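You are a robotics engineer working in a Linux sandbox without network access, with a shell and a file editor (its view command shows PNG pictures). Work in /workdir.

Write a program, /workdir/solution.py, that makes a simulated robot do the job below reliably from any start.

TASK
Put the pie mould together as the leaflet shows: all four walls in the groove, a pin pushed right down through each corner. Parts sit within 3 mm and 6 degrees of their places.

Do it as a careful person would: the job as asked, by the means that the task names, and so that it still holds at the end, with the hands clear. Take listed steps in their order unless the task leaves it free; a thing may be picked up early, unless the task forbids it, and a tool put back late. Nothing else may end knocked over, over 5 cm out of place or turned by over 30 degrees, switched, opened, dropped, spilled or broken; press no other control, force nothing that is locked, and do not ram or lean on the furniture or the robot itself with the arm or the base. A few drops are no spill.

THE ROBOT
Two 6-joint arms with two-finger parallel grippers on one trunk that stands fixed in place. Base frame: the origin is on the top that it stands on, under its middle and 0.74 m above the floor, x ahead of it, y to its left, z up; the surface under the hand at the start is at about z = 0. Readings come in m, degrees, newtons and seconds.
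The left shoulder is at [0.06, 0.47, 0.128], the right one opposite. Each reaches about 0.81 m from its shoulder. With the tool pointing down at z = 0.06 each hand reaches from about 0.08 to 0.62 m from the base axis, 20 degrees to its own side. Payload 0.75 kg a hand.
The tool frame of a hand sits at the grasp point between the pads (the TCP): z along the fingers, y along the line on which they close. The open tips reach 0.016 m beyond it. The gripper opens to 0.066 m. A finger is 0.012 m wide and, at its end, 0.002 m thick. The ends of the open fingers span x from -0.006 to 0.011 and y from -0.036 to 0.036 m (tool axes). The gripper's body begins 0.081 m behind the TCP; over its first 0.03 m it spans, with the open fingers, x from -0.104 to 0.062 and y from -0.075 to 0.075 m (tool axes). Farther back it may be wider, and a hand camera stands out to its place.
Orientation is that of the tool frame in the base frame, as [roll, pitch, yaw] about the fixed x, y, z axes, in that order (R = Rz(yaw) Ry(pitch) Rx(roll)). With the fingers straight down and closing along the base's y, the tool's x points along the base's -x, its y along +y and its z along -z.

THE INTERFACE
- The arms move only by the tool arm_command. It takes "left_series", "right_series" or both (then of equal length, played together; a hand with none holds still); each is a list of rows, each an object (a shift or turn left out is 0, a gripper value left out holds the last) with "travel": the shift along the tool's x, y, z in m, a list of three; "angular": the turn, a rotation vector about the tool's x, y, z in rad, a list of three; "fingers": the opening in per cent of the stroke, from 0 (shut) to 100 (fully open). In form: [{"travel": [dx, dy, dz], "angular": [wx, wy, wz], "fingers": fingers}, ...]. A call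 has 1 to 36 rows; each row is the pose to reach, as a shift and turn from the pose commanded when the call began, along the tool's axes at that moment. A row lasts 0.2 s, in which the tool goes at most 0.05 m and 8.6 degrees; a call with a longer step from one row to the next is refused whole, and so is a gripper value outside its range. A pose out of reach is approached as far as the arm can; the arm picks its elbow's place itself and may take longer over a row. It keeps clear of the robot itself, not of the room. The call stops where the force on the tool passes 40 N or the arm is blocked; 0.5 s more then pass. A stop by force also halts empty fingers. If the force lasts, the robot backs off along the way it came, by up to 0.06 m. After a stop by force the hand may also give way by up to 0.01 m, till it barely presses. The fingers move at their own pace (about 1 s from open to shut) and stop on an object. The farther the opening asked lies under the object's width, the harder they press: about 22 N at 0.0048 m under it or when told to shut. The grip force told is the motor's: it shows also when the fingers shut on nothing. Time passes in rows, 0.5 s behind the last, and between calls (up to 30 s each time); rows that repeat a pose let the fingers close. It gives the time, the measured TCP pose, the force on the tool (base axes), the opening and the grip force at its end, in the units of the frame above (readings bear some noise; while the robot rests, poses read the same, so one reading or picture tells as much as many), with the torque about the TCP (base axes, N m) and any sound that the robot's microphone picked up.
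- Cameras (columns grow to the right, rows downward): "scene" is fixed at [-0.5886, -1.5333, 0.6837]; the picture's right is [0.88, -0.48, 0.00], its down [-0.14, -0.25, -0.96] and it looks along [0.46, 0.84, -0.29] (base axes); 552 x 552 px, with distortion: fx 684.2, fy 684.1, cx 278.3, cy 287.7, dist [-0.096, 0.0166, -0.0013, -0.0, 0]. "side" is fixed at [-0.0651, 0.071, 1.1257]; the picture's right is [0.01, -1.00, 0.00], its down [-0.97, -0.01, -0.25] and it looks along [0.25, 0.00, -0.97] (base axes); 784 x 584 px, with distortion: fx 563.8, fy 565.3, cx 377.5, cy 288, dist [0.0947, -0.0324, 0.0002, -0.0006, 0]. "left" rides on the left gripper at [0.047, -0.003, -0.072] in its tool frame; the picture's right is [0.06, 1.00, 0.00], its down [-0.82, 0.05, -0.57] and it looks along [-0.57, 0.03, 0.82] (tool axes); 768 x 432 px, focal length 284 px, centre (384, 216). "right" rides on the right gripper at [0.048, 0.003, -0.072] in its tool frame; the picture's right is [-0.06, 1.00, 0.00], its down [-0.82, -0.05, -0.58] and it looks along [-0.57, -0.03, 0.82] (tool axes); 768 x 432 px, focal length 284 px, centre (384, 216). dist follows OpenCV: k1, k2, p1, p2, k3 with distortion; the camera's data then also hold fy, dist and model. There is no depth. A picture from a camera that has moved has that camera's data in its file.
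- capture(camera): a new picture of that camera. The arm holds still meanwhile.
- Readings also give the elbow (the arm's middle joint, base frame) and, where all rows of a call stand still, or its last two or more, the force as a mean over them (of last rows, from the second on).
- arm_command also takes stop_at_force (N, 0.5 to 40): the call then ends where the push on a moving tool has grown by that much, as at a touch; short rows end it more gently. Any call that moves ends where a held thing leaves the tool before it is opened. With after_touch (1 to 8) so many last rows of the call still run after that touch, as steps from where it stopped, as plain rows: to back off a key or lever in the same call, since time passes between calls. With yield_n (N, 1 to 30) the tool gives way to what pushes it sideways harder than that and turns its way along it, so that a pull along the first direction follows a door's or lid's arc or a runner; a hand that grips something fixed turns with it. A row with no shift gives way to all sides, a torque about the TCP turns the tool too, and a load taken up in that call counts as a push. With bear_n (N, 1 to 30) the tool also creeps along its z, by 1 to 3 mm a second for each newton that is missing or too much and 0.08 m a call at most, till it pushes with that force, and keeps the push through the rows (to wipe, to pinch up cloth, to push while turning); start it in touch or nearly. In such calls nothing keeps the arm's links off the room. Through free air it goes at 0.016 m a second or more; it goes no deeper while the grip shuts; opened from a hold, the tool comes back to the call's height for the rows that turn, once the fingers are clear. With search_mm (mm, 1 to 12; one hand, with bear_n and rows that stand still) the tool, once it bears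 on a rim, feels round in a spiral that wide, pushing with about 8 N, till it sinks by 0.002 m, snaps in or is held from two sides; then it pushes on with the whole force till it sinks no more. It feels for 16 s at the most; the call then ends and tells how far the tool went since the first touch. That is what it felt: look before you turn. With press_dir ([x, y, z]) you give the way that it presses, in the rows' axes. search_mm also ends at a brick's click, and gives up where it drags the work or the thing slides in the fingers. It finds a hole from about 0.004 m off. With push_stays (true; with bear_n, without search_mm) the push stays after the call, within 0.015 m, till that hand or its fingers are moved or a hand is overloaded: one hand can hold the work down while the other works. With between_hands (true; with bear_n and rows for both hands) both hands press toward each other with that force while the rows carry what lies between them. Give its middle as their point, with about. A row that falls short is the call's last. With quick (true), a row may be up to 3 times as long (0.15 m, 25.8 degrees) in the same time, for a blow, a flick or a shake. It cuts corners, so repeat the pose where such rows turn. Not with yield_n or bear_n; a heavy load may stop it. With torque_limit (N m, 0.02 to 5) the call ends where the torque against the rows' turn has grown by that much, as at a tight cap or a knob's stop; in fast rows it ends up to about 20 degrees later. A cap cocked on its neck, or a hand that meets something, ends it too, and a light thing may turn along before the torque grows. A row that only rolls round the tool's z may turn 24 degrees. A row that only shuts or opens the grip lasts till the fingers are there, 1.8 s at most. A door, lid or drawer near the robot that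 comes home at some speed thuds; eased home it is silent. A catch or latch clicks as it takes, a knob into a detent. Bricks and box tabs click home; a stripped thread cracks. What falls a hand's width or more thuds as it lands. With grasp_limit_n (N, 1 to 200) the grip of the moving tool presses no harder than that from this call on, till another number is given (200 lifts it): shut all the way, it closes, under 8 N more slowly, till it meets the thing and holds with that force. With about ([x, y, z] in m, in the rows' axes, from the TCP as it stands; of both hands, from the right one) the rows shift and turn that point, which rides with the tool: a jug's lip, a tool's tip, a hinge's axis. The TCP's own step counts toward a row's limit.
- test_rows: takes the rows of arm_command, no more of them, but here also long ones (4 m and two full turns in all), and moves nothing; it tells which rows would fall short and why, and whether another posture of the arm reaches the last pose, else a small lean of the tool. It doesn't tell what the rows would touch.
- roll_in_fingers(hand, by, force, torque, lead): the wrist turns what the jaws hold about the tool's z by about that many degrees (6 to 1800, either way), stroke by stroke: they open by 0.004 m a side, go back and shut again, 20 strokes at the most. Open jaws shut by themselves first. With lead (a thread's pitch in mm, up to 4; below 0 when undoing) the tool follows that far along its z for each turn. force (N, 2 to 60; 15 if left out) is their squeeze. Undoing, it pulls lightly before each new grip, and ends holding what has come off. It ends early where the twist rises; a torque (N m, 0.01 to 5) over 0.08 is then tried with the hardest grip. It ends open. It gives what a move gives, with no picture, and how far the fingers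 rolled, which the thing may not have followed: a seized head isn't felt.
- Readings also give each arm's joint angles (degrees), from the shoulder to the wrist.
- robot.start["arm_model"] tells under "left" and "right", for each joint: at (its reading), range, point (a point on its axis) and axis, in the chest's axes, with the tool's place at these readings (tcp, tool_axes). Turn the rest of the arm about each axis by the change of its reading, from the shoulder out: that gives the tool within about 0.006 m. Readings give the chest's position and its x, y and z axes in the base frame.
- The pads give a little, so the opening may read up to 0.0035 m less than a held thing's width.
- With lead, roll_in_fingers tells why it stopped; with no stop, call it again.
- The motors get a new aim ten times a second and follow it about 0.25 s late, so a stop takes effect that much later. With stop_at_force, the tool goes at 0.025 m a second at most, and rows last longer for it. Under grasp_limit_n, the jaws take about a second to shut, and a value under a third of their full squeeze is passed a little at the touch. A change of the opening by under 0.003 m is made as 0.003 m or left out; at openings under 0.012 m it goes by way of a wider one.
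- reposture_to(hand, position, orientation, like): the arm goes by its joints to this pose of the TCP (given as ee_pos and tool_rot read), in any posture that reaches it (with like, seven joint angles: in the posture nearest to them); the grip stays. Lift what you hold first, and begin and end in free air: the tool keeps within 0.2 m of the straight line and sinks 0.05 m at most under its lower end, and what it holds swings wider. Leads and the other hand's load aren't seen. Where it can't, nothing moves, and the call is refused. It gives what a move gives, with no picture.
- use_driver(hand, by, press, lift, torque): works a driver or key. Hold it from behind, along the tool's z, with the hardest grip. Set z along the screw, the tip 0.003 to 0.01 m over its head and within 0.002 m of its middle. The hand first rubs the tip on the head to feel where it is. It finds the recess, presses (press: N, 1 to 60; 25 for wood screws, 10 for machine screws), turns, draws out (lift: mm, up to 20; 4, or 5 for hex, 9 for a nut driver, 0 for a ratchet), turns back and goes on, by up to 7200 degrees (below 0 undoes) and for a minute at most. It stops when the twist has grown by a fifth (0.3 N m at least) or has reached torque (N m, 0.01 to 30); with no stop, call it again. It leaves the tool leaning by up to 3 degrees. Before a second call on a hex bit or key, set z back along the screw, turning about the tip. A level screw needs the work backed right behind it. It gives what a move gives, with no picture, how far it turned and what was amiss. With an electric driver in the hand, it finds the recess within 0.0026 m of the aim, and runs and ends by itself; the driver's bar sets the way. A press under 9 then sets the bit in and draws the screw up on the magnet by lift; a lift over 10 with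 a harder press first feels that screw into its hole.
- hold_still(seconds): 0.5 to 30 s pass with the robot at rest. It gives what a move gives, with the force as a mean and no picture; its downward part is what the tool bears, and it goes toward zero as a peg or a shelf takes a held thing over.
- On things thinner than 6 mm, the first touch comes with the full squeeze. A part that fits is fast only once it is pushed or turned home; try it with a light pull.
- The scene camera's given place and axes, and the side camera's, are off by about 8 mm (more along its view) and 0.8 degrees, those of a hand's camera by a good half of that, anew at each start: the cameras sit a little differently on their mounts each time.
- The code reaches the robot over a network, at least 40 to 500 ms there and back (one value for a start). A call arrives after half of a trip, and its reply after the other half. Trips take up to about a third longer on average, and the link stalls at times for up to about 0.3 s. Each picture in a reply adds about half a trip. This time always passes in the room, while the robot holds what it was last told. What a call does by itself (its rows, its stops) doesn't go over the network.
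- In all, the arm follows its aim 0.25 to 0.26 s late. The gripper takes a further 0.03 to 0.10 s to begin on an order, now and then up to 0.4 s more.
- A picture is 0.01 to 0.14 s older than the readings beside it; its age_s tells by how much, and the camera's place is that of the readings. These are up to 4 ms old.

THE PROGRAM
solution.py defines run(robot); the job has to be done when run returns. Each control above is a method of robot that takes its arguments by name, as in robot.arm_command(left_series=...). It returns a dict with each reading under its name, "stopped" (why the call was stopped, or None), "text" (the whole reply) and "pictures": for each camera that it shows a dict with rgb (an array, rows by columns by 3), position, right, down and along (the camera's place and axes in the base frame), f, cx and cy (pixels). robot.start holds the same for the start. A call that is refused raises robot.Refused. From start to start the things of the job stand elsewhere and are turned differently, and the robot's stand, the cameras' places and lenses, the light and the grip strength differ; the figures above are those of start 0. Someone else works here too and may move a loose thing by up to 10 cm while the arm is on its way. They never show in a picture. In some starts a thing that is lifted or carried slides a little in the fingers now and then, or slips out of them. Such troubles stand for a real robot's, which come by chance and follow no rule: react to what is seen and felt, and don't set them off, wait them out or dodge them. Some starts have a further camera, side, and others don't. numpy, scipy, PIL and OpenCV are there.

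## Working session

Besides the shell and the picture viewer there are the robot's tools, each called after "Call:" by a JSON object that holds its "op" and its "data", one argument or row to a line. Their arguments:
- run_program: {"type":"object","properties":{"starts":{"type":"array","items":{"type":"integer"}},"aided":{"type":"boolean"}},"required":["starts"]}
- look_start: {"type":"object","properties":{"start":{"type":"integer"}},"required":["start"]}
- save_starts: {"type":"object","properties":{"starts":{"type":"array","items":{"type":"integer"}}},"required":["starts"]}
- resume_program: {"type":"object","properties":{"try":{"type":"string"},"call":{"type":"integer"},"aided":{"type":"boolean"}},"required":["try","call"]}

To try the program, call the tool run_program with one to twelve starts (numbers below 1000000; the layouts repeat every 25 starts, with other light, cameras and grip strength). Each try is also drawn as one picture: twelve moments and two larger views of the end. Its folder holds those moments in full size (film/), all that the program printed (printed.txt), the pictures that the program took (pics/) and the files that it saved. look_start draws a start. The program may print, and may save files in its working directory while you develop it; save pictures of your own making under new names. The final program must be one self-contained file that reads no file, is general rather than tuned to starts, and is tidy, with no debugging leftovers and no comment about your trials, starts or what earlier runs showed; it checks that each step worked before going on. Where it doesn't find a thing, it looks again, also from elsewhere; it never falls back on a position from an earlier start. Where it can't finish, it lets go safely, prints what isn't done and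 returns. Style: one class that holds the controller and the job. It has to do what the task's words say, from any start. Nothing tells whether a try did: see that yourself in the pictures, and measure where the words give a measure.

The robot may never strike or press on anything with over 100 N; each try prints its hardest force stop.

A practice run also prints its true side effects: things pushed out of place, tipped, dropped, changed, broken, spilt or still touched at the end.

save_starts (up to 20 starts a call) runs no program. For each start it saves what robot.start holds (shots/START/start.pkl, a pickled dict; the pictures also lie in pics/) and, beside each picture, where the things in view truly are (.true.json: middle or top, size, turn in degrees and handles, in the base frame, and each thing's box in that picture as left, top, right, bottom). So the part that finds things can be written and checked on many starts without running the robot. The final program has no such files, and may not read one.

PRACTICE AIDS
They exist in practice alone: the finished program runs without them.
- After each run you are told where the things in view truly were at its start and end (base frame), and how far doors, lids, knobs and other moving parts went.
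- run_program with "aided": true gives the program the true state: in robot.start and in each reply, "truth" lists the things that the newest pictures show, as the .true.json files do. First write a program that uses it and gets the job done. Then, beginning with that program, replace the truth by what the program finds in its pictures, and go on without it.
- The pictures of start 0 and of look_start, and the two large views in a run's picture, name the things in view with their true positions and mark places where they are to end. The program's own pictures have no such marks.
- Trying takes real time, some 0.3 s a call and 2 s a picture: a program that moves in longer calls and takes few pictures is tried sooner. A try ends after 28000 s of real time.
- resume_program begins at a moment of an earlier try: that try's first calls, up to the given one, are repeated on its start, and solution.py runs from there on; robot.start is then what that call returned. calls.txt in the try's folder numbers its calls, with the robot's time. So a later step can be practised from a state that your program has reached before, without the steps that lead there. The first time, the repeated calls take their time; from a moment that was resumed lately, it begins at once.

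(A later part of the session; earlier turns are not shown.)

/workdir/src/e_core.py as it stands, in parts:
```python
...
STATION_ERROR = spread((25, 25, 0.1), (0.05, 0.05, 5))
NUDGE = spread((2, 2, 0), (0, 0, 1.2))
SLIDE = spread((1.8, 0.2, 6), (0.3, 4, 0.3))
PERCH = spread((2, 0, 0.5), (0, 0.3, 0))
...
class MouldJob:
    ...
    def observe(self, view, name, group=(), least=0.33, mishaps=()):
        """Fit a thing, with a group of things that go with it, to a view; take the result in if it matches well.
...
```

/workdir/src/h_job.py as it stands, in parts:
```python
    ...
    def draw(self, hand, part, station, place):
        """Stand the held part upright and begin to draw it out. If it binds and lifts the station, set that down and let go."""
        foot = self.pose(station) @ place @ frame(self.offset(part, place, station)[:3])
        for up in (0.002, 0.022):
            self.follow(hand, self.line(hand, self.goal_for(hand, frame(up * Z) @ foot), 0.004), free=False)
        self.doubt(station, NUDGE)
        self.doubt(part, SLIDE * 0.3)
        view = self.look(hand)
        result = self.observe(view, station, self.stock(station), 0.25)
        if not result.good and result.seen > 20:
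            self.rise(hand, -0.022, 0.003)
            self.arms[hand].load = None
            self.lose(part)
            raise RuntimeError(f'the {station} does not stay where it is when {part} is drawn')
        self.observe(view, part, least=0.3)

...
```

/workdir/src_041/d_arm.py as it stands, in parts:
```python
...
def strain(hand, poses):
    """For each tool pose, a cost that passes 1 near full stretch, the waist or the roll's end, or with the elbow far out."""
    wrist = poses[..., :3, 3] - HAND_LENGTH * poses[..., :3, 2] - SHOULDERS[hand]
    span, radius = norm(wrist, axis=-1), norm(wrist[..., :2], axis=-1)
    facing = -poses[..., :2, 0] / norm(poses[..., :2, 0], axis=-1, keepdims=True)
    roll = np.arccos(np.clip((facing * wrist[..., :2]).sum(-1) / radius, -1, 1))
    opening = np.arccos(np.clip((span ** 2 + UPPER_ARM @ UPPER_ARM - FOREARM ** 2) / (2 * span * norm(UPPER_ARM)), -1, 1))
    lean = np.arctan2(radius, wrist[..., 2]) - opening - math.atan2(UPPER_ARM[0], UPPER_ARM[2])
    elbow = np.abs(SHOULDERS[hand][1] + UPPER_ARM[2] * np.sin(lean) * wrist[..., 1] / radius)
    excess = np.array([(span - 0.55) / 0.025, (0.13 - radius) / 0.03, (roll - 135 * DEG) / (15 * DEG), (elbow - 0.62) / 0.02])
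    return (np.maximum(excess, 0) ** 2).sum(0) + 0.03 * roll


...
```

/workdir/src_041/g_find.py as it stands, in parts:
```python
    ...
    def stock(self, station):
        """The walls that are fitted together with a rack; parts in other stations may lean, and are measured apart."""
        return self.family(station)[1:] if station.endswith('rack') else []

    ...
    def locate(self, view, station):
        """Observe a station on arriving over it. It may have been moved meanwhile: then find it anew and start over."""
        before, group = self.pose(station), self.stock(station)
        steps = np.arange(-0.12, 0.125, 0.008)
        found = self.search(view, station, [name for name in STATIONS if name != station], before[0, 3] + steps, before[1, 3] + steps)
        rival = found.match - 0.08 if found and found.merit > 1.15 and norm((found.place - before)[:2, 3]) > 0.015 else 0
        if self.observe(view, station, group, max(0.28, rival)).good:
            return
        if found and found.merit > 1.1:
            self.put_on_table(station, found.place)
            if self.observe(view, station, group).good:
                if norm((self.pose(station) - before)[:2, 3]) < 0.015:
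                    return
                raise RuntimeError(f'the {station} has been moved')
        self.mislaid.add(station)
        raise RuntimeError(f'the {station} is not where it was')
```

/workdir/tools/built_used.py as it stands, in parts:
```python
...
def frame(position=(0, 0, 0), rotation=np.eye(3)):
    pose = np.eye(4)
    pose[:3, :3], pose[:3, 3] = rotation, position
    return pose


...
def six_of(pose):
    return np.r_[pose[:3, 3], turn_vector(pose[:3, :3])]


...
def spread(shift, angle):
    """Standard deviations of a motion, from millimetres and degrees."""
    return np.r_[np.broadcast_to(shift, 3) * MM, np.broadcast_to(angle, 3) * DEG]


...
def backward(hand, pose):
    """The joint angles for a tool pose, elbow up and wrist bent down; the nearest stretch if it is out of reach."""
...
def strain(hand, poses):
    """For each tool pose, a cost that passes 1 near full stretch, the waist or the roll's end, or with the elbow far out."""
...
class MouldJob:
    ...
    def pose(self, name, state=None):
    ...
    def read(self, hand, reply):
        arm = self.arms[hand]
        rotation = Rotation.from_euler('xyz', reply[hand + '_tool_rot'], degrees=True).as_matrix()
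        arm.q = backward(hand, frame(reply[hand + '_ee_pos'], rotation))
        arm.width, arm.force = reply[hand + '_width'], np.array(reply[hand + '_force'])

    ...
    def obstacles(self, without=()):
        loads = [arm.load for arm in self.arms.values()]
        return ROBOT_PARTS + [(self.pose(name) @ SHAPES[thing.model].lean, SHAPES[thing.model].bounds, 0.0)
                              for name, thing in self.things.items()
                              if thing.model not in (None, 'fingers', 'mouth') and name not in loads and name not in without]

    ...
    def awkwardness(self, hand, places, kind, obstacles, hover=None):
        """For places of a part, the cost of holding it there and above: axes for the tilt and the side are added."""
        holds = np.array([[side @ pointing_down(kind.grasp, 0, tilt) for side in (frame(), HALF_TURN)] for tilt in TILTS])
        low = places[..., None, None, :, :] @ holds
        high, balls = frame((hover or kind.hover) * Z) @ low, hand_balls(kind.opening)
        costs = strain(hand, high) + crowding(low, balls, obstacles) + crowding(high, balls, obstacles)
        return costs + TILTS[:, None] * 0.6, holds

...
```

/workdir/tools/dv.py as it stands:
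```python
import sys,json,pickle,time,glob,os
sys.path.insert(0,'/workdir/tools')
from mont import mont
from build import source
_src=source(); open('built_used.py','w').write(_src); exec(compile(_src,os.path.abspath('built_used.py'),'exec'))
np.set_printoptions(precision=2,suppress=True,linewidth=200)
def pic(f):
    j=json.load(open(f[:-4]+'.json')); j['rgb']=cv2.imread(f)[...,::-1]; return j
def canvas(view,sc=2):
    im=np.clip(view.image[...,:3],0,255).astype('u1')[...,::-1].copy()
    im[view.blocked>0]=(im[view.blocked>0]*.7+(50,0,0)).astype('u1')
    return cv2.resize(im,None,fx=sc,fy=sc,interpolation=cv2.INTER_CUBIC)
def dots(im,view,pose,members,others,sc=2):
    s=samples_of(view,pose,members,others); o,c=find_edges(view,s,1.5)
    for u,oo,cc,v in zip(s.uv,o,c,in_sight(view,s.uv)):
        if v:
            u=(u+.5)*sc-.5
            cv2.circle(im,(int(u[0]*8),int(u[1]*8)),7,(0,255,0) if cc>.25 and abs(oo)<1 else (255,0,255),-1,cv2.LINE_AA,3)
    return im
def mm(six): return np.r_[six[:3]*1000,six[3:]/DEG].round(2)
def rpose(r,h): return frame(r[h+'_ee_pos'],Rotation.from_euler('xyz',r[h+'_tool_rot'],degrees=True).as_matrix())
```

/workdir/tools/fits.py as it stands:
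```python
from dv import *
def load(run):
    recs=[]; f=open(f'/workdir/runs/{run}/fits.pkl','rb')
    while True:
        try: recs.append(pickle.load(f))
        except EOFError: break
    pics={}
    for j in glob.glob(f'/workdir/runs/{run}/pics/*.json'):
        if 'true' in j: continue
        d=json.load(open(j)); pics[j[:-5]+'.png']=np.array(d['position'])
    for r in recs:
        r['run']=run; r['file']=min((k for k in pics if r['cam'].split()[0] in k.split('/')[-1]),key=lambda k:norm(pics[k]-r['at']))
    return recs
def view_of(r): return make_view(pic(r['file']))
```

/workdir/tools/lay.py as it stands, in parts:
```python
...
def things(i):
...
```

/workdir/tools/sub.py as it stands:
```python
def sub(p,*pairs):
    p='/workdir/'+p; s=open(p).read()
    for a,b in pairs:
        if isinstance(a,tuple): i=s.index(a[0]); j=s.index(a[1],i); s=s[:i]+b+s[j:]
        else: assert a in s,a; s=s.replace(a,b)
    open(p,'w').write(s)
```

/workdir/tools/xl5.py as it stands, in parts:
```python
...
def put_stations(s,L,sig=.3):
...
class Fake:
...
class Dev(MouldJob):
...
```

```bash
cd /workdir/tools; cat lay.py | head -30; cat > t_grasp.py <<'EOF'
from xl5 import *
for L in range(25):
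    s=Dev(Fake(L)); put_stations(s,L)
    for m,k in KINDS.items():
        h=s.hands[m]
        for i in range(len(k.slots)):
            p=f'{m} {i}'
            gone=[n for n,t in s.things.items() if t.model in KINDS and (list(KINDS).index(t.model),n)<=(list(KINDS).index(m),p)]
            here,holds=s.awkwardness(h,s.pose(p),k,s.obstacles(gone),.105)
            if here.min()>1.0:
                t,sd=np.unravel_index(here.argmin(),here.shape); low=s.pose(p)@holds[t,sd]
                qs=[backward(h,frame(z*Z)@low)/DEG for z in (0,.105)]
                el=max(abs(SHOULDERS[h][1]+.3*math.sin(q[1]*DEG)*math.sin(q[0]*DEG)) for q in qs)
                print(L,h,p,here.T.round(1).tolist(),'strain',strain(h,frame(.105*Z)@low).round(1),'q',qs[0].round(),'elbow %.3f'%el)
EOF
python t_grasp.py
```

```text
import json,glob,numpy as np
def things(i):
    out={}
    for c in ('side','scene','left','right'):
        for j in (i,i+25):
            try: t=json.load(open(f'/workdir/shots/{j}/pics/000_{c}.true.json'))['things']
            except Exception: continue
            d={}
            for x in t: d.setdefault(x['name'],[]).append(x)
            for k,v in d.items():
                if len(v)>len(out.get(k,[])): out[k]=v
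    return out
if __name__=='__main__':
  S={'L':np.array([.06,.47]),'R':np.array([.06,-.47])}
  for i in range(25):
    t=things(i); b=t['mould base'][0]; a=np.radians(b['yaw']); R=np.array([[np.cos(a),-np.sin(a)],[np.sin(a),np.cos(a)]]); c=np.array(b['centre'][:2])
    s=f"{i:2d} base {c} {b['yaw']:5.0f} "
    for n,pl in (('short mould wall',[(92,0),(-92,0)]),('long mould wall',[(0,37),(0,-37)]),('corner pin',[(92,37),(92,-37),(-92,37),(-92,-37)])):
        p=np.array([x['centre'][:2] for x in t[n]]); h='L' if p[:,1].mean()>0 else 'R'; o='R' if h=='L' else 'L'
        d=np.linalg.norm(p-S[h],axis=1); d2=np.linalg.norm(p-S[o],axis=1)
        q=c+np.array(pl)@R.T/1000; e=np.linalg.norm(q-S[h],axis=1)
        s+=f"| {n[:5]} {h} pick {d.min():.2f}-{d.max():.2f} (o {d2.min():.2f}) put {e.min():.2f}-{e.max():.2f} "
    print(s, t.get('leaflet',[{'centre':0}])[0]['centre'])
  print(t['pin block'])
0 left long wall 1 [[1.2, 4.4, 7.8], [5.9, 6.3, 6.7]] strain 1.2 q [-66. -31. 150.   0.  61.  15.] elbow 0.642
1 right pin 3 [[7.1, 4.9, 5.5], [4.6, 12.0, 20.8]] strain 4.6 q [ 90. -36. 146.   0.  70.  16.] elbow 0.663
6 right long wall 0 [[1.9, 3.3, 1.8], [1.3, 1.9, 2.5]] strain 1.3 q [ 94. -12. 136.   0.  57. 151.] elbow 0.575
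9 right pin 3 [[4.2, 2.3, 2.9], [4.1, 8.0, 8.2]] strain 2.2 q [  93.  -27.  141.    4.   75. -157.] elbow 0.630
15 right pin 3 [[10.6, 8.6, 8.8], [3.5, 10.9, 23.0]] strain 3.5 q [100. -36. 146.   0.  70.  -2.] elbow 0.657
17 left short wall 1 [[4.3, 3.2, 3.9], [2.1, 8.7, 17.3]] strain 2.1 q [-81. -29. 149.   0.  60. -23.] elbow 0.649
18 right long wall 1 [[1.5, 7.9, 18.1], [5.5, 6.0, 6.4]] strain 1.5 q [ 79. -29. 149.   0.  60.  16.] elbow 0.645
19 left short wall 1 [[4.9, 3.7, 4.5], [2.1, 7.6, 13.5]] strain 2.1 q [-95. -29. 149.   0.  60. -20.] elbow 0.649
20 left long wall 1 [[2.0, 8.7, 19.9], [7.8, 8.0, 8.2]] strain 2.0 q [-95. -29. 149.   0.  60.   6.] elbow 0.648
```

```bash
cd /workdir; python - <<'EOF'
import glob,re,numpy as np
R={}
for f in glob.glob('runs/04[02]*/log.txt')+glob.glob('runs/03[456]*/log.txt'):
    L=open(f).read().split('\n'); step=''; last=None
    for l in L:
        if l.startswith('>>'): step=l.split()[1]; last=None
        m=re.match(r'  o(\d+) [lr] (pin block|wide rack|narrow rack|base) m ([\d.]+) n (\d+)',l)
        if m and step=='fetch': last=(m[2],float(m[3]),int(m[4]),f.split('/')[1],m[1])
        if l.startswith('   grip') and '(0, 6)' in l and step=='fetch' and last: R.setdefault(last[0],[]).append(last[1:])
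for k,v in R.items():
    v.sort(); print(k,len(v),v[:6],np.percentile([x[0] for x in v],[5,50]))
EOF
```

```text
narrow rack 73 [(0.4, 228, '042_start112', '15'), (0.41, 196, '042_start112', '24'), (0.45, 180, '042_start120', '12'), (0.46, 255, '042_start116', '8'), (0.46, 258, '036_start75', '12'), (0.47, 219, '040_start102', '16')] [0.46 0.55]
wide rack 70 [(0.5, 235, '036_start83', '54'), (0.52, 269, '042_start123', '31'), (0.54, 262, '042_start121', '31'), (0.54, 313, '036_start83', '36'), (0.56, 251, '040_start102', '47'), (0.56, 271, '036_start78', '31')] [0.549 0.62 ]
pin block 131 [(0.55, 72, '042_start112', '66'), (0.57, 70, '042_start112', '63'), (0.57, 158, '042_start120', '60'), (0.6, 74, '042_start120', '111'), (0.6, 133, '040_start101', '87'), (0.62, 82, '036_start75', '119')] [0.62 0.72]
base 9 [(0.63, 139, '040_start96', '25'), (0.63, 142, '040_start96', '50'), (0.65, 125, '040_start96', '20'), (0.65, 138, '040_start96', '40'), (0.65, 201, '042_start118', '16'), (0.66, 127, '040_start96', '30')] [0.63 0.65]
```

```bash
cd /workdir/tools; sed -e 's/s=Dev(Fake(L)); put_stations(s,L)/s=Dev(Fake(L)); put_stations(s,L)\n    for n in STATIONS[1:]: s.things[n].before=s.things[n].before@HALF_TURN/' t_grasp.py > t_grasp2.py; python t_grasp2.py; grep -A12 '>> fetch right pin' ../runs/042_start115/log.txt | grep -E '>>|HALT|trim' | cut -c1-200
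```

```text
0 left long wall 0 [[5.9, 6.3, 6.7], [1.2, 4.4, 7.8]] strain 1.2 q [-66. -31. 150.   0.  61.  15.] elbow 0.642
1 right pin 0 [[4.6, 12.0, 20.8], [7.1, 4.9, 5.5]] strain 4.6 q [ 90. -36. 146.   0.  70.  16.] elbow 0.663
6 right long wall 1 [[1.3, 1.9, 2.5], [1.9, 3.3, 1.8]] strain 1.3 q [ 94. -12. 136.   0.  57. 151.] elbow 0.575
9 right pin 0 [[4.1, 8.0, 8.2], [4.2, 2.3, 2.9]] strain 2.2 q [  93.  -27.  141.    4.   75. -157.] elbow 0.630
15 right pin 0 [[3.5, 10.9, 23.0], [10.6, 8.6, 8.8]] strain 3.5 q [100. -36. 146.   0.  70.  -2.] elbow 0.657
17 left short wall 0 [[2.1, 8.7, 17.3], [4.3, 3.2, 3.9]] strain 2.1 q [-81. -29. 149.   0.  60. -23.] elbow 0.649
18 right long wall 0 [[5.5, 6.0, 6.4], [1.5, 7.9, 18.1]] strain 1.5 q [ 79. -29. 149.   0.  60.  16.] elbow 0.645
19 left short wall 0 [[2.1, 7.6, 13.5], [4.9, 3.7, 4.5]] strain 2.1 q [-95. -29. 149.   0.  60. -20.] elbow 0.649
20 left long wall 0 [[7.8, 8.0, 8.2], [2.0, 8.7, 19.9]] strain 2.0 q [-95. -29. 149.   0.  60.   6.] elbow 0.648
>> fetch right pin 1 #216
>> fetch right pin 2 #275
>> fetch right pin 3 #313
>> fetch right pin 4 #357
```

```bash
cd /workdir/tools; sed -e "s/print(L,h,p,here.T.*/print(L,h,p,here.T.round(1).tolist(),'q6',[[int(backward(h,s.pose(p)@holds[t,sd])[5]\/DEG) for t in range(3)] for sd in (0,1)])/" t_grasp.py > t_grasp3.py; python t_grasp3.py; grep -h -o 'ELBOW.*' ../runs/0{34,35,36,40,42}*/log.txt | sort | tail -6; grep -l 'joint 6' ../runs/0{3,4}*/log.txt
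```

```text
0 left long wall 1 [[1.2, 4.4, 7.8], [5.9, 6.3, 6.7]] q6 [[14, 20, 31], [-171, -172, -173]]
1 right pin 3 [[7.1, 4.9, 5.5], [4.6, 12.0, 20.8]] q6 [[-164, -168, -170], [16, 22, 32]]
6 right long wall 0 [[1.9, 3.3, 1.8], [1.3, 1.9, 2.5]] q6 [[-45, -60, -80], [151, 157, 160]]
9 right pin 3 [[4.2, 2.3, 2.9], [4.1, 8.0, 8.2]] q6 [[-150, -156, -161], [31, 42, 58]]
15 right pin 3 [[10.6, 8.6, 8.8], [3.5, 10.9, 23.0]] q6 [[178, 178, 178], [-2, -2, -4]]
17 left short wall 1 [[4.3, 3.2, 3.9], [2.1, 8.7, 17.3]] q6 [[156, 162, 166], [-23, -32, -46]]
18 right long wall 1 [[1.5, 7.9, 18.1], [5.5, 6.0, 6.4]] q6 [[16, 22, 33], [-169, -171, -173]]
19 left short wall 1 [[4.9, 3.7, 4.5], [2.1, 7.6, 13.5]] q6 [[159, 164, 167], [-20, -28, -41]]
20 left long wall 1 [[2.0, 8.7, 19.9], [7.8, 8.0, 8.2]] q6 [[5, 7, 11], [-176, -177, -177]]
ELBOW 0.651 fetch 135
ELBOW 0.651 fetch 164
ELBOW 0.652 fetch 119
ELBOW 0.652 fetch 121
ELBOW 0.655 fetch 62
ELBOW 0.673 fetch 228
../runs/042_start116/log.txt
../runs/043_start115/log.txtgrep: ../runs/034*/log.txt: No such file or directory
grep: ../runs/035*/log.txt: No such file or directory
```

```bash
cd /workdir; awk '/does not stay/{f=1} f' runs/043_start112/log.txt | grep -vE '^    f |trim|^>> draw' | sed -E "s/\('(mould|short|long |narro|wide |leafl)', \[[^]]*\], [-0-9.]+, [0-9]+\),? ?//g" | cut -c1-250 | head -70
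```

```text
!! SETBACK the pin block does not stay where it is when pin 1 is drawn #132
truth  [('corne', [0.254, 0.249, 0.058], 94.0, 3), ('corne', [0.254, 0.29, 0.058], 87.0, 4), ('corne', [0.252, 0.335, 0.058], 94.0, 4), ('corne', [0.251, 0.383, 0.058], 91.0, 4), ('pin b', [0.251, 0.315, 0.018], 92.0, 0), ]
   grip l (0.02,) 0.0199 [ 0.1 -0.2  1.4]
AFTER
truth pin [('corne', [0.254, 0.249, 0.058], 94.0, 3), ('corne', [0.254, 0.29, 0.058], 87.0, 4), ('corne', [0.252, 0.335, 0.058], 94.0, 4), ('corne', [0.251, 0.383, 0.058], 91.0, 4), ('pin b', [0.251, 0.315, 0.018], 92.0, 0)]
>> fetch left pin 1 #137
  search l pin block merit 0.91 m 0.34 n 212 at [254. 313.] 92
  o36 l pin block m 0.42 n 81 |x| 1.3 d [-0.7 -1.8 -0.2 -0.1  0.1 -2.4] 
  o36 l pin 1 m 0.21 n 56 |x| 0.5 d [-0.2  0.   0.  -0.4 -1.2 -4.4] BAD
  o37 l pin block m 0.38 n 76 |x| 0.2 d [ 0.1 -0.1  0.2 -0.   0.  -0.1] 
  o37 l pin 1 m 0.31 n 73 |x| 2.1 d [-2.4  0.8  0.1  0.9 -7.1  3.7] 
!! SETBACK pin 1 is not to be seen in the pin block #141
truth  [('corne', [0.254, 0.249, 0.058], 94.0, 3), ('corne', [0.254, 0.29, 0.058], 87.0, 4), ('corne', [0.252, 0.335, 0.058], 94.0, 4), ('corne', [0.251, 0.383, 0.058], 91.0, 4), ('pin b', [0.251, 0.315, 0.018], 92.0, 0), ]
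AFTER2
truth pin [('corne', [0.254, 0.249, 0.058], 94.0, 3), ('corne', [0.254, 0.29, 0.058], 87.0, 4), ('corne', [0.252, 0.335, 0.058], 94.0, 4), ('corne', [0.251, 0.383, 0.058], 91.0, 4), ('pin b', [0.251, 0.315, 0.018], 92.0, 0)]
>> fetch left pin 4 #145
  search l pin block None
  o38 l pin block m 0.27 n 154 |x| 0.8 d [ 2.7 -2.2 -0.2 -0.2 -0.3 -0.1] BAD
!! SETBACK the pin block is not where it was #147
truth  [('corne', [0.254, 0.249, 0.058], 94.0, 3), ('corne', [0.254, 0.29, 0.058], 87.0, 4), ('corne', [0.252, 0.335, 0.058], 94.0, 4), ('corne', [0.251, 0.383, 0.058], 91.0, 4), ('pin b', [0.251, 0.315, 0.018], 92.0, 0), ]
>> fetch left pin 4 #148
  search l pin block None
  o39 l pin block m 0.55 n 143 |x| 4.6 d [-20.6  -1.    0.4   0.    1.   -0.3] 
  o39 l pin 4 m 0.40 n 59 |x| 1.6 d [-0.1  0.3 -0.1  3.1  1.   1.1] 
  o40 l pin block m 0.52 n 164 |x| 1.1 d [-1.2 -0.2  0.6 -0.  -0.2  0.1] 
  o40 l pin 4 m 0.36 n 61 |x| 0.9 d [-0.1  0.5 -0.1  0.2  0.2 -0.4] 
  o41 l pin block m 0.55 n 149 |x| 0.5 d [-0.3  0.3  0.2 -0.  -0.1  0. ] 
  o41 l pin 4 m 0.33 n 73 |x| 0.4 d [-0.1 -0.1 -0.1 -0.   0.1  0.2] 
   grip l (0, 6) 0.0029 [-0.5  1.3  4.5]
  o42 l pin block m 0.32 n 90 |x| 2.3 d [-1.9 -2.6  1.  -0.1  0.3  3. ] 
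  o42 l pin 4 m 0.49 n 46 |x| 0.7 d [ 0.1 -0.6 -1.2 -0.4  0.2  0. ] 
CROOKED 9 [-0.3 -0.1 -1.8]
truth pin [('corne', [0.256, 0.258, 0.058], 97.0, 5), ('corne', [0.257, 0.3, 0.058], 90.0, 4), ('corne', [0.253, 0.344, 0.058], 97.0, 5), ('corne', [0.247, 0.394, 0.077], 92.0, 4), ('pin b', [0.253, 0.324, 0.018], 95.0, 0)]
AFTER
truth pin [('corne', [0.256, 0.259, 0.058], 97.0, 5), ('corne', [0.257, 0.3, 0.058], 90.0, 4), ('corne', [0.253, 0.344, 0.058], 97.0, 5), ('corne', [0.245, 0.395, 0.159], 91.0, 4), ('pin b', [0.253, 0.324, 0.018], 95.0, 0)]
>> put_back left #162
  search l pin block merit 1.06 m 0.51 n 122 at [260. 321.] 95
  o43 l pin block m 0.54 n 106 |x| 2.4 d [ 8.5 -1.6 -0.5 -0.1 -0.9  0.6] 
  o43 l pin 4 m 0.41 n 68 |x| 1.4 d [ 7.2  0.8  0.7  0.4 -4.1  0. ] 
  o44 l pin block m 0.54 n 107 |x| 1.1 d [ 1.7 -0.6  0.7 -0.1  0.2  0.2] 
  o44 l pin 4 m 0.39 n 68 |x| 0.5 d [ 0.   0.  -0.1  0.  -0.2  0.1] 
  o45 l pin block m 0.52 n 90 |x| 0.6 d [ 0.8  0.2  0.2 -0.   0.1 -0. ] 
  o45 l pin 4 m 0.38 n 69 |x| 0.9 d [-0.4 -0.  -0.6  0.  -0.3  0. ] 
  o46 l pin block m 0.46 n 89 |x| 0.8 d [ 0.6 -0.4  0.5 -0.1  0.3  0.1] 
  o46 l pin 4 m 0.50 n 46 |x| 0.4 d [-1.  -0.1 -0.1 -0.   0.4  0.2] 
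   grip l (0.025,) 0.0249 [ 1.6 -0.4  0.7]
>> fetch left pin 4 #175
  search l pin block merit 1.22 m 0.35 n 343 at [260. 320.] 95
  o47 l pin block m 0.58 n 157 |x| 0.4 d [-0.2 -0.5  0.5 -0.1  0.   0.2] 
  o47 l pin 4 m 0.41 n 57 |x| 1.0 d [-0.4  0.2  0.   0.1 -1.8  1.2] 
  o48 l pin block m 0.53 n 155 |x| 0.4 d [ 0.4  0.   0.   0.   0.1 -0. ] 
  o48 l pin 4 m 0.31 n 65 |x| 0.5 d [-0.1 -0.   0.1 -0.1 -0.1  0.1] 
  o49 l pin block m 0.53 n 147 |x| 0.7 d [0.8 0.1 0.2 0.  0.1 0. ] 
  o49 l pin 4 m 0.34 n 75 |x| 0.9 d [-0.1 -0.2  0.1 -0.3 -0.1  0. ] 
   grip l (0, 6) 0.0029 [1.4 0.7 4.7]
  o50 l pin block m 0.46 n 85 |x| 4.0 d [-10.    1.4  -0.    0.1   0.4   1. ] 
  o50 l pin 4 m 0.32 n 44 |x| 1.0 d [-1.8  1.4 -0.2  0.8  1.   0.2] 
CROOKED -9 [-0.5 -0.3 -2.5]
truth pin [('corne', [0.257, 0.249, 0.058], 99.0, 5), ('corne', [0.257, 0.29, 0.058], 91.0, 5), ('corne', [0.252, 0.334, 0.058], 98.0, 5), ('corne', [0.246, 0.377, 0.078], 95.0, 4), ('pin b', [0.252, 0.314, 0.018], 96.0, 0)]
AFTER
truth pin [('corne', [0.257, 0.249, 0.058], 99.0, 5), ('corne', [0.257, 0.29, 0.058], 91.0, 5), ('corne', [0.252, 0.334, 0.058], 98.0, 5), ('corne', [0.243, 0.378, 0.16], 94.0, 4), ('pin b', [0.252, 0.314, 0.018], 96.0, 0)]
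>> put_back left #190
  search l pin block merit 1.03 m 0.48 n 118 at [259. 313.] 96
  o51 l pin block m 0.53 n 104 |x| 0.6 d [-1.8 -0.8  0.3 -0.1  0.1  0.1] 
  o51 l pin 4 m 0.35 n 53 |x| 1.7 d [-8.5 -1.2 -0.7 -0.7  4.7 -0. ] 
  o52 l pin block m 0.49 n 86 |x| 0.3 d [-0.2  0.2  0.3 -0.   0.  -0. ] 
  o52 l pin 4 m 0.34 n 51 |x| 0.1 d [ 0.  -0.   0.2  0.   0.  -0. ] 
  o53 l pin block m 0.51 n 86 |x| 0.3 d [-0.1 -0.1  0.2 -0.  -0.1  0.1] 
  MISHAP pin 4
  o53 l pin 4 m 0.31 n 52 |x| 0.4 d [ 1.5  0.1 -0.5  0.1 -0.7  0. ] 
```

```bash
cd /workdir/tools; cat > t_shove.py <<'EOF'
from fits import *
from multiprocessing import Pool
SH=spread((12,12,0),(0,0,4))
def job(run):
    out=[]
    for r in load(run):
        if r['name'] not in STATIONS or r['cam'].startswith('side') or r['step']=='find' or r['at'][2]<.2 and not run.startswith('043'): continue
        if run=='042_start112' and r['n']>66 or run.endswith('116') and r['n']>60: continue
        v=view_of(r); a=fit(v,r['pose'],r['members'],r['others'],r['cover']); b=fit(v,r['pose'],r['members'],r['others'],r['cover']+np.diag(SH**2))
        d=six_of(inv(a.pose)@b.pose)
        out.append((run,r['n'],r['step'],r['name'],round(a.match,2),round(b.match,2),int(a.seen),round(b.score-a.score,1),mm(d)[[0,1,5]].round(1)))
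    return out
if __name__=='__main__':
    runs=[os.path.basename(d) for p in ('043_start112','042') for d in sorted(glob.glob(f'/workdir/runs/{p}*'))]
    with Pool(2) as p: R=sum(p.map(job,runs,1),[])
    print(len(R))
    for x in R:
        if x[7]>2.5 and norm(x[8])>1.5: print(*x)
EOF
export OMP_NUM_THREADS=1 OPENBLAS_NUM_THREADS=1; time python t_shove.py
```

```text
614
043_start112 36 fetch pin block 0.42 0.61 81 21.0 [-19.1   0.   -0.1]
043_start112 37 fetch pin block 0.38 0.56 76 12.3 [-18.4   0.    0. ]
043_start112 38 fetch pin block 0.27 0.54 153 38.1 [-23.6   0.2  -0.2]
043_start112 42 draw pin block 0.32 0.47 89 22.0 [10.3 -0.6  0.5]
042_start113 109 seat_pin base 0.66 0.55 8 6.3 [25.8  3.6  0.6]
042_start117 110 seat_pin base 0.69 0.69 64 8.3 [ 8.8 -0.   0. ]
042_start117 114 seat_pin base 0.74 0.7 43 7.9 [10.3 -0.1  0.1]
042_start117 135 check_pin base 0.66 0.67 67 5.9 [14.  -0.1  0.1]
042_start118 93 seat_pin base 0.66 0.68 66 7.3 [-16.1  -0.   -0.1]
042_start119 95 seat_pin base 0.66 0.6 33 4.2 [-15.3   0.1   0.1]
042_start120 99 seat_pin base 0.0 0.55 0 8.2 [24.6  4.3  0.1]
042_start121 96 seat_pin base 0.71 0.7 65 6.8 [-10.   -0.2  -0.2]
042_start121 131 seat_pin base 0.72 0.68 57 10.8 [-11.4   0.3   0.2]
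042_start121 135 seat_pin base 0.68 0.62 69 6.4 [-13.2   0.2   0.2]
042_start122 105 seat_pin base 0.69 0.7 70 10.1 [-16.2  -0.   -0. ]
042_start122 116 seat_pin base 0.7 0.66 69 8.3 [16.9 -0.2  0.2]
042_start122 120 seat_pin base 0.71 0.62 68 3.2 [22.5 -0.2  0.2]
042_start123 64 seat_pin base 0.0 0.76 0 11.2 [ 20.5 -10.4   0.1]
real	2m13.208s
user	3m59.981s
sys	0m10.854s
```

```bash
cd /workdir; cat > /tmp/e3.py <<'EOF'
import sys; sys.path.insert(0,'/workdir/tools')
from sub import sub
sub('src/e_core.py',("NUDGE = spread((2, 2, 0), (0, 0, 1.2))\n","NUDGE, SHOVE = spread((2, 2, 0), (0, 0, 1.2)), spread((12, 12, 0), (0, 0, 4))\n"))
sub('src/g_find.py',("        if self.observe(view, station, group, max(0.28, rival)).good:\n","        if self.observe(view, station, group, max(0.28, rival), [] if station == 'base' else [(frame(), SHOVE)]).good:\n"))
sub('src/h_job.py',("self.observe(view, station, self.stock(station), 0.25)","self.observe(view, station, self.stock(station))"))
sub('src/d_arm.py',("    excess = np.array([(span - 0.55) / 0.025, (0.13 - radius) / 0.03, (roll - 135 * DEG) / (15 * DEG), (elbow - 0.62) / 0.02])\n",
"    excess = np.array([(span - 0.55) / 0.025, (0.13 - radius) / 0.03, (elbow - 0.62) / 0.02,\n                       (roll / DEG - 135) / 15, (roll / DEG - 164) / 2.5])\n"))
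EOF
python /tmp/e3.py; cp tools/devsol.py solution.py; echo '{"126":["noside"],"131":["noside"]}' > tools/inject.json; cd tools; python t_grasp3.py
```

```text
0 left long wall 1 [[1.2, 4.4, 7.8], [13.8, 16.8, 19.4]] q6 [[14, 20, 31], [-171, -172, -173]]
1 right pin 3 [[7.2, 6.6, 9.7], [4.6, 12.0, 20.8]] q6 [[-164, -168, -170], [16, 22, 32]]
6 right long wall 0 [[1.9, 3.3, 1.8], [1.3, 1.9, 2.5]] q6 [[-45, -60, -80], [151, 157, 160]]
9 right pin 3 [[4.2, 2.3, 2.9], [4.1, 8.0, 8.2]] q6 [[-150, -156, -161], [31, 42, 58]]
15 right pin 3 [[42.3, 41.9, 43.1], [3.5, 10.9, 23.0]] q6 [[178, 178, 178], [-2, -2, -4]]
17 left short wall 1 [[4.3, 3.2, 3.9], [2.1, 8.7, 17.3]] q6 [[156, 162, 166], [-23, -32, -46]]
18 right long wall 1 [[1.5, 7.9, 18.1], [11.1, 13.9, 16.5]] q6 [[16, 22, 33], [-169, -171, -173]]
19 left short wall 1 [[4.9, 3.7, 4.9], [2.1, 7.6, 13.5]] q6 [[159, 164, 167], [-20, -28, -41]]
20 left long wall 1 [[2.0, 8.7, 19.9], [32.8, 34.7, 36.2]] q6 [[5, 7, 11], [-176, -177, -177]]
```

Call:
{"op": "run_program", "data": {
  "starts": [112,116,124,125,126,127,128,129,130,131,132,133],
  "aided": true
}}

```text
start 112: the program crashed; ended at 52 s after 16 calls; force stops 0; side effects: none; picture: runs/044_start112/film.png
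truly, at the start (base frame, m): mould base middle [0.24, 0.035, 0.007], turned 118.0 degrees; short mould wall middle [0.139, 0.231, 0.052], turned 92.0 degrees; long mould wall middle [0.064, -0.212, 0.052], turned 93.0 degrees; short mould wall middle [0.079, 0.229, 0.052], turned 92.0 degrees; long mould wall middle [0.004, -0.215, 0.052], turned 93.0 degrees; corner pin middle [0.254, 0.253, 0.058], turned 95.0 degrees; corner pin middle [0.253, 0.298, 0.058], turned 95.0 degrees; corner pin middle [0.249, 0.343, 0.058], turned 95.0 degrees; corner pin middle [0.245, 0.391, 0.058], turned 95.0 degrees; pin block middle [0.249, 0.322, 0.018], turned 95.0 degrees; narrow rack middle [0.109, 0.23, 0.015], turned 92.0 degrees; wide rack middle [0.034, -0.214, 0.015], turned 93.0 degrees
truly, at the end (base frame, m): mould base middle [0.24, 0.035, 0.007], turned 118.0 degrees; short mould wall middle [0.139, 0.231, 0.052], turned 92.0 degrees; long mould wall middle [0.064, -0.212, 0.052], turned 93.0 degrees; short mould wall middle [0.079, 0.229, 0.052], turned 92.0 degrees; long mould wall middle [0.004, -0.215, 0.052], turned 93.0 degrees; corner pin middle [0.254, 0.253, 0.058], turned 95.0 degrees; corner pin middle [0.253, 0.298, 0.058], turned 95.0 degrees; corner pin middle [0.249, 0.343, 0.058], turned 95.0 degrees; corner pin middle [0.245, 0.391, 0.058], turned 95.0 degrees; narrow rack middle [0.109, 0.23, 0.015], turned 92.0 degrees; pin block middle [0.249, 0.322, 0.018], turned 95.0 degrees; wide rack middle [0.034, -0.214, 0.015], turned 93.0 degrees
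~~^^
  File "/workdir/runs/044_start112/built_used.py", line 1493, in run
    done = any(self.attempt(self.assemble) for _ in range(PATIENCE))
  File "/workdir/runs/044_start112/built_used.py", line 1493, in <genexpr>
    done = any(self.attempt(self.assemble) for _ in range(PATIENCE))
               ~~~~~~~~~~~~^^^^^^^^^^^^^^^
  File "/workdir/tools/xl5.py", line 76, in attempt
    return MouldJob.attempt(s,step if step==s.back_off else g,*a)
           ~~~~~~~~~~~~~~~~^^^^^^^^^^^^^^^^^^^^^^^^^^^^^^^^^^^^^^
  File "/workdir/runs/044_start112/built_used.py", line 1484, in attempt
    step(*arguments)
    ~~~~^^^^^^^^^^^^
  File "/workdir/tools/xl5.py", line 71, in g
    try: step(*a)
         ~~~~^^^^
  File "/workdir/runs/044_start112/built_used.py", line 1450, in assemble
    self.install(*self.vacancies()[0])
    ~~~~~~~~~~~~^^^^^^^^^^^^^^^^^^^^^^
  File "/workdir/tools/inj.py", line 23, in install
    Dev.install(s,model,seat)
    ~~~~~~~~~~~^^^^^^^^^^^^^^
  File "/workdir/runs/044_start112/built_used.py", line 1431, in install
    self.slide_base(*plan)
    ~~~~~~~~~~~~~~~^^^^^^^
  File "/workdir/tools/xl5.py", line 87, in g
    s.step=n; s.log('>>',n,*[x for x in a if isinstance(x,(str,list))],f'#{s.robot.calls}'); r=f(s,*a,**k)
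                                                                                               ~^^^^^^^^^^
  File "/workdir/runs/044_start112/built_used.py", line 1181, in slide_base
    self.approach(hand, 'base', lambda: self.pose('base') @ lip, (0.1, 0.05, 0.018), opening=0.011)
    ~~~~~~~~~~~~~^^^^^^^^^^^^^^^^^^^^^^^^^^^^^^^^^^^^^^^^^^^^^^^^^^^^^^^^^^^^^^^^^^^^^^^^^^^^^^^^^^
  File "/workdir/runs/044_start112/built_used.py", line 1051, in approach
    return self.inspect(hand, station, parts, first=True) & self.descend(hand, station, goal, heights[1:], parts)
           ~~~~~~~~~~~~^^^^^^^^^^^^^^^^^^^^^^^^^^^^^^^^^^
  File "/workdir/tools/xl5.py", line 58, in inspect
    r=MouldJob.inspect(s,hand,station,parts,*a,**k)
  File "/workdir/runs/044_start112/built_used.py", line 1030, in inspect
    self.locate(view, station)
    ~~~~~~~~~~~^^^^^^^^^^^^^^^
  File "/workdir/runs/044_start112/built_used.py", line 1005, in locate
    if self.observe(view, station, group, max(0.28, rival), [] if station == 'base' else [(frame(), SHOVE)]).good:
       ~~~~~~~~~~~~^^^^^^^^^^^^^^^^^^^^^^^^^^^^^^^^^^^^^^^^^^^^^^^^^^^^^^^^^^^^^^^^^^^^^^^^^^^^^^^^^^^^^^^^^
TypeError: Dev.observe() takes from 3 to 5 positional arguments but 6 were given

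start 116: the program crashed; ended at 51 s after 16 calls; force stops 0; side effects: none; picture: runs/044_start116/film.png
truly, at the start (base frame, m): mould base middle [0.153, 0.056, 0.007], turned 74.0 degrees; short mould wall middle [0.003, 0.259, 0.052], turned 61.0 degrees; long mould wall middle [0.132, -0.243, 0.052], turned 66.0 degrees; short mould wall middle [-0.05, 0.288, 0.052], turned 61.0 degrees; long mould wall middle [0.077, -0.219, 0.052], turned 66.0 degrees; corner pin middle [0.188, 0.287, 0.058], turned 70.0 degrees; corner pin middle [0.206, 0.328, 0.058], turned 70.0 degrees; corner pin middle [0.222, 0.371, 0.058], turned 70.0 degrees; corner pin middle [0.238, 0.415, 0.058], turned 70.0 degrees; pin block middle [0.213, 0.351, 0.018], turned 70.0 degrees; wide rack middle [0.104, -0.231, 0.015], turned 66.0 degrees; narrow rack middle [-0.024, 0.274, 0.015], turned 61.0 degrees
truly, at the end (base frame, m): mould base middle [0.153, 0.056, 0.007], turned 74.0 degrees; short mould wall middle [0.003, 0.259, 0.052], turned 61.0 degrees; long mould wall middle [0.132, -0.243, 0.052], turned 66.0 degrees; short mould wall middle [-0.05, 0.288, 0.052], turned 61.0 degrees; long mould wall middle [0.077, -0.219, 0.052], turned 66.0 degrees; corner pin middle [0.188, 0.287, 0.058], turned 70.0 degrees; corner pin middle [0.206, 0.328, 0.058], turned 70.0 degrees; corner pin middle [0.222, 0.371, 0.058], turned 70.0 degrees; corner pin middle [0.238, 0.415, 0.058], turned 70.0 degrees; narrow rack middle [-0.024, 0.274, 0.015], turned 61.0 degrees; leaflet middle [-0.225, 0.187, 0.133], turned 94.0 degrees; pin block middle [0.213, 0.351, 0.018], turned 70.0 degrees; wide rack middle [0.104, -0.231, 0.015], turned 66.0 degrees
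dir/runs/044_start116/built_used.py", line 1493, in run
    done = any(self.attempt(self.assemble) for _ in range(PATIENCE))
  File "/workdir/runs/044_start116/built_used.py", line 1493, in <genexpr>
    done = any(self.attempt(self.assemble) for _ in range(PATIENCE))
               ~~~~~~~~~~~~^^^^^^^^^^^^^^^
  File "/workdir/tools/xl5.py", line 76, in attempt
    return MouldJob.attempt(s,step if step==s.back_off else g,*a)
           ~~~~~~~~~~~~~~~~^^^^^^^^^^^^^^^^^^^^^^^^^^^^^^^^^^^^^^
  File "/workdir/runs/044_start116/built_used.py", line 1484, in attempt
    step(*arguments)
    ~~~~^^^^^^^^^^^^
  File "/workdir/tools/xl5.py", line 71, in g
    try: step(*a)
         ~~~~^^^^
  File "/workdir/runs/044_start116/built_used.py", line 1450, in assemble
    self.install(*self.vacancies()[0])
    ~~~~~~~~~~~~^^^^^^^^^^^^^^^^^^^^^^
  File "/workdir/tools/inj.py", line 23, in install
    Dev.install(s,model,seat)
    ~~~~~~~~~~~^^^^^^^^^^^^^^
  File "/workdir/runs/044_start116/built_used.py", line 1437, in install
    self.fetch(hand, parts[0], seat)
    ~~~~~~~~~~^^^^^^^^^^^^^^^^^^^^^^
  File "/workdir/tools/xl5.py", line 87, in g
    s.step=n; s.log('>>',n,*[x for x in a if isinstance(x,(str,list))],f'#{s.robot.calls}'); r=f(s,*a,**k)
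                                                                                               ~^^^^^^^^^^
  File "/workdir/runs/044_start116/built_used.py", line 1092, in fetch
    if not self.approach(hand, station, goal, (kind.clear + 0.05, kind.clear), [part], kind.opening):
           ~~~~~~~~~~~~~^^^^^^^^^^^^^^^^^^^^^^^^^^^^^^^^^^^^^^^^^^^^^^^^^^^^^^^^^^^^^^^^^^^^^^^^^^^^
  File "/workdir/runs/044_start116/built_used.py", line 1051, in approach
    return self.inspect(hand, station, parts, first=True) & self.descend(hand, station, goal, heights[1:], parts)
           ~~~~~~~~~~~~^^^^^^^^^^^^^^^^^^^^^^^^^^^^^^^^^^
  File "/workdir/tools/xl5.py", line 58, in inspect
    r=MouldJob.inspect(s,hand,station,parts,*a,**k)
  File "/workdir/runs/044_start116/built_used.py", line 1030, in inspect
    self.locate(view, station)
    ~~~~~~~~~~~^^^^^^^^^^^^^^^
  File "/workdir/runs/044_start116/built_used.py", line 1005, in locate
    if self.observe(view, station, group, max(0.28, rival), [] if station == 'base' else [(frame(), SHOVE)]).good:
       ~~~~~~~~~~~~^^^^^^^^^^^^^^^^^^^^^^^^^^^^^^^^^^^^^^^^^^^^^^^^^^^^^^^^^^^^^^^^^^^^^^^^^^^^^^^^^^^^^^^^^
TypeError: Dev.observe() takes from 3 to 5 positional arguments but 6 were given

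start 124: the program crashed; ended at 48 s after 15 calls; force stops 0; side effects: none; picture: runs/044_start124/film.png
truly, at the start (base frame, m): mould base middle [0.214, 0.006, 0.007], turned -103.0 degrees; short mould wall middle [0.156, -0.266, 0.052], turned -97.0 degrees; long mould wall middle [-0.004, 0.203, 0.052], turned -73.0 degrees; short mould wall middle [0.216, -0.273, 0.052], turned -97.0 degrees; long mould wall middle [0.053, 0.221, 0.052], turned -73.0 degrees; corner pin middle [0.015, -0.113, 0.058], turned -67.0 degrees; corner pin middle [0.03, -0.156, 0.058], turned -67.0 degrees; corner pin middle [0.048, -0.197, 0.058], turned -67.0 degrees; corner pin middle [0.066, -0.241, 0.058], turned -67.0 degrees; leaflet middle [0.404, -0.013, 0.133], turned -91.0 degrees; narrow rack middle [0.186, -0.27, 0.015], turned -97.0 degrees; pin block middle [0.041, -0.177, 0.018], turned -67.0 degrees; wide rack middle [0.025, 0.212, 0.015], turned -73.0 degrees
truly, at the end (base frame, m): mould base middle [0.214, 0.006, 0.007], turned -103.0 degrees; short mould wall middle [0.156, -0.266, 0.052], turned -97.0 degrees; long mould wall middle [-0.004, 0.203, 0.052], turned -73.0 degrees; short mould wall middle [0.216, -0.273, 0.052], turned -97.0 degrees; long mould wall middle [0.053, 0.221, 0.052], turned -73.0 degrees; corner pin middle [0.015, -0.113, 0.058], turned -67.0 degrees; corner pin middle [0.03, -0.156, 0.058], turned -67.0 degrees; corner pin middle [0.048, -0.197, 0.058], turned -67.0 degrees; corner pin middle [0.066, -0.241, 0.058], turned -67.0 degrees; leaflet middle [0.404, -0.013, 0.133], turned -91.0 degrees; pin block middle [0.041, -0.177, 0.018], turned -67.0 degrees; wide rack middle [0.025, 0.212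, 0.015], turned -73.0 degrees; narrow rack middle [0.186, -0.27, 0.015], turned -97.0 degrees
~~^^
  File "/workdir/runs/044_start124/built_used.py", line 1493, in run
    done = any(self.attempt(self.assemble) for _ in range(PATIENCE))
  File "/workdir/runs/044_start124/built_used.py", line 1493, in <genexpr>
    done = any(self.attempt(self.assemble) for _ in range(PATIENCE))
               ~~~~~~~~~~~~^^^^^^^^^^^^^^^
  File "/workdir/tools/xl5.py", line 76, in attempt
    return MouldJob.attempt(s,step if step==s.back_off else g,*a)
           ~~~~~~~~~~~~~~~~^^^^^^^^^^^^^^^^^^^^^^^^^^^^^^^^^^^^^^
  File "/workdir/runs/044_start124/built_used.py", line 1484, in attempt
    step(*arguments)
    ~~~~^^^^^^^^^^^^
  File "/workdir/tools/xl5.py", line 71, in g
    try: step(*a)
         ~~~~^^^^
  File "/workdir/runs/044_start124/built_used.py", line 1450, in assemble
    self.install(*self.vacancies()[0])
    ~~~~~~~~~~~~^^^^^^^^^^^^^^^^^^^^^^
  File "/workdir/tools/inj.py", line 23, in install
    Dev.install(s,model,seat)
    ~~~~~~~~~~~^^^^^^^^^^^^^^
  File "/workdir/runs/044_start124/built_used.py", line 1431, in install
    self.slide_base(*plan)
    ~~~~~~~~~~~~~~~^^^^^^^
  File "/workdir/tools/xl5.py", line 87, in g
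    s.step=n; s.log('>>',n,*[x for x in a if isinstance(x,(str,list))],f'#{s.robot.calls}'); r=f(s,*a,**k)
                                                                                               ~^^^^^^^^^^
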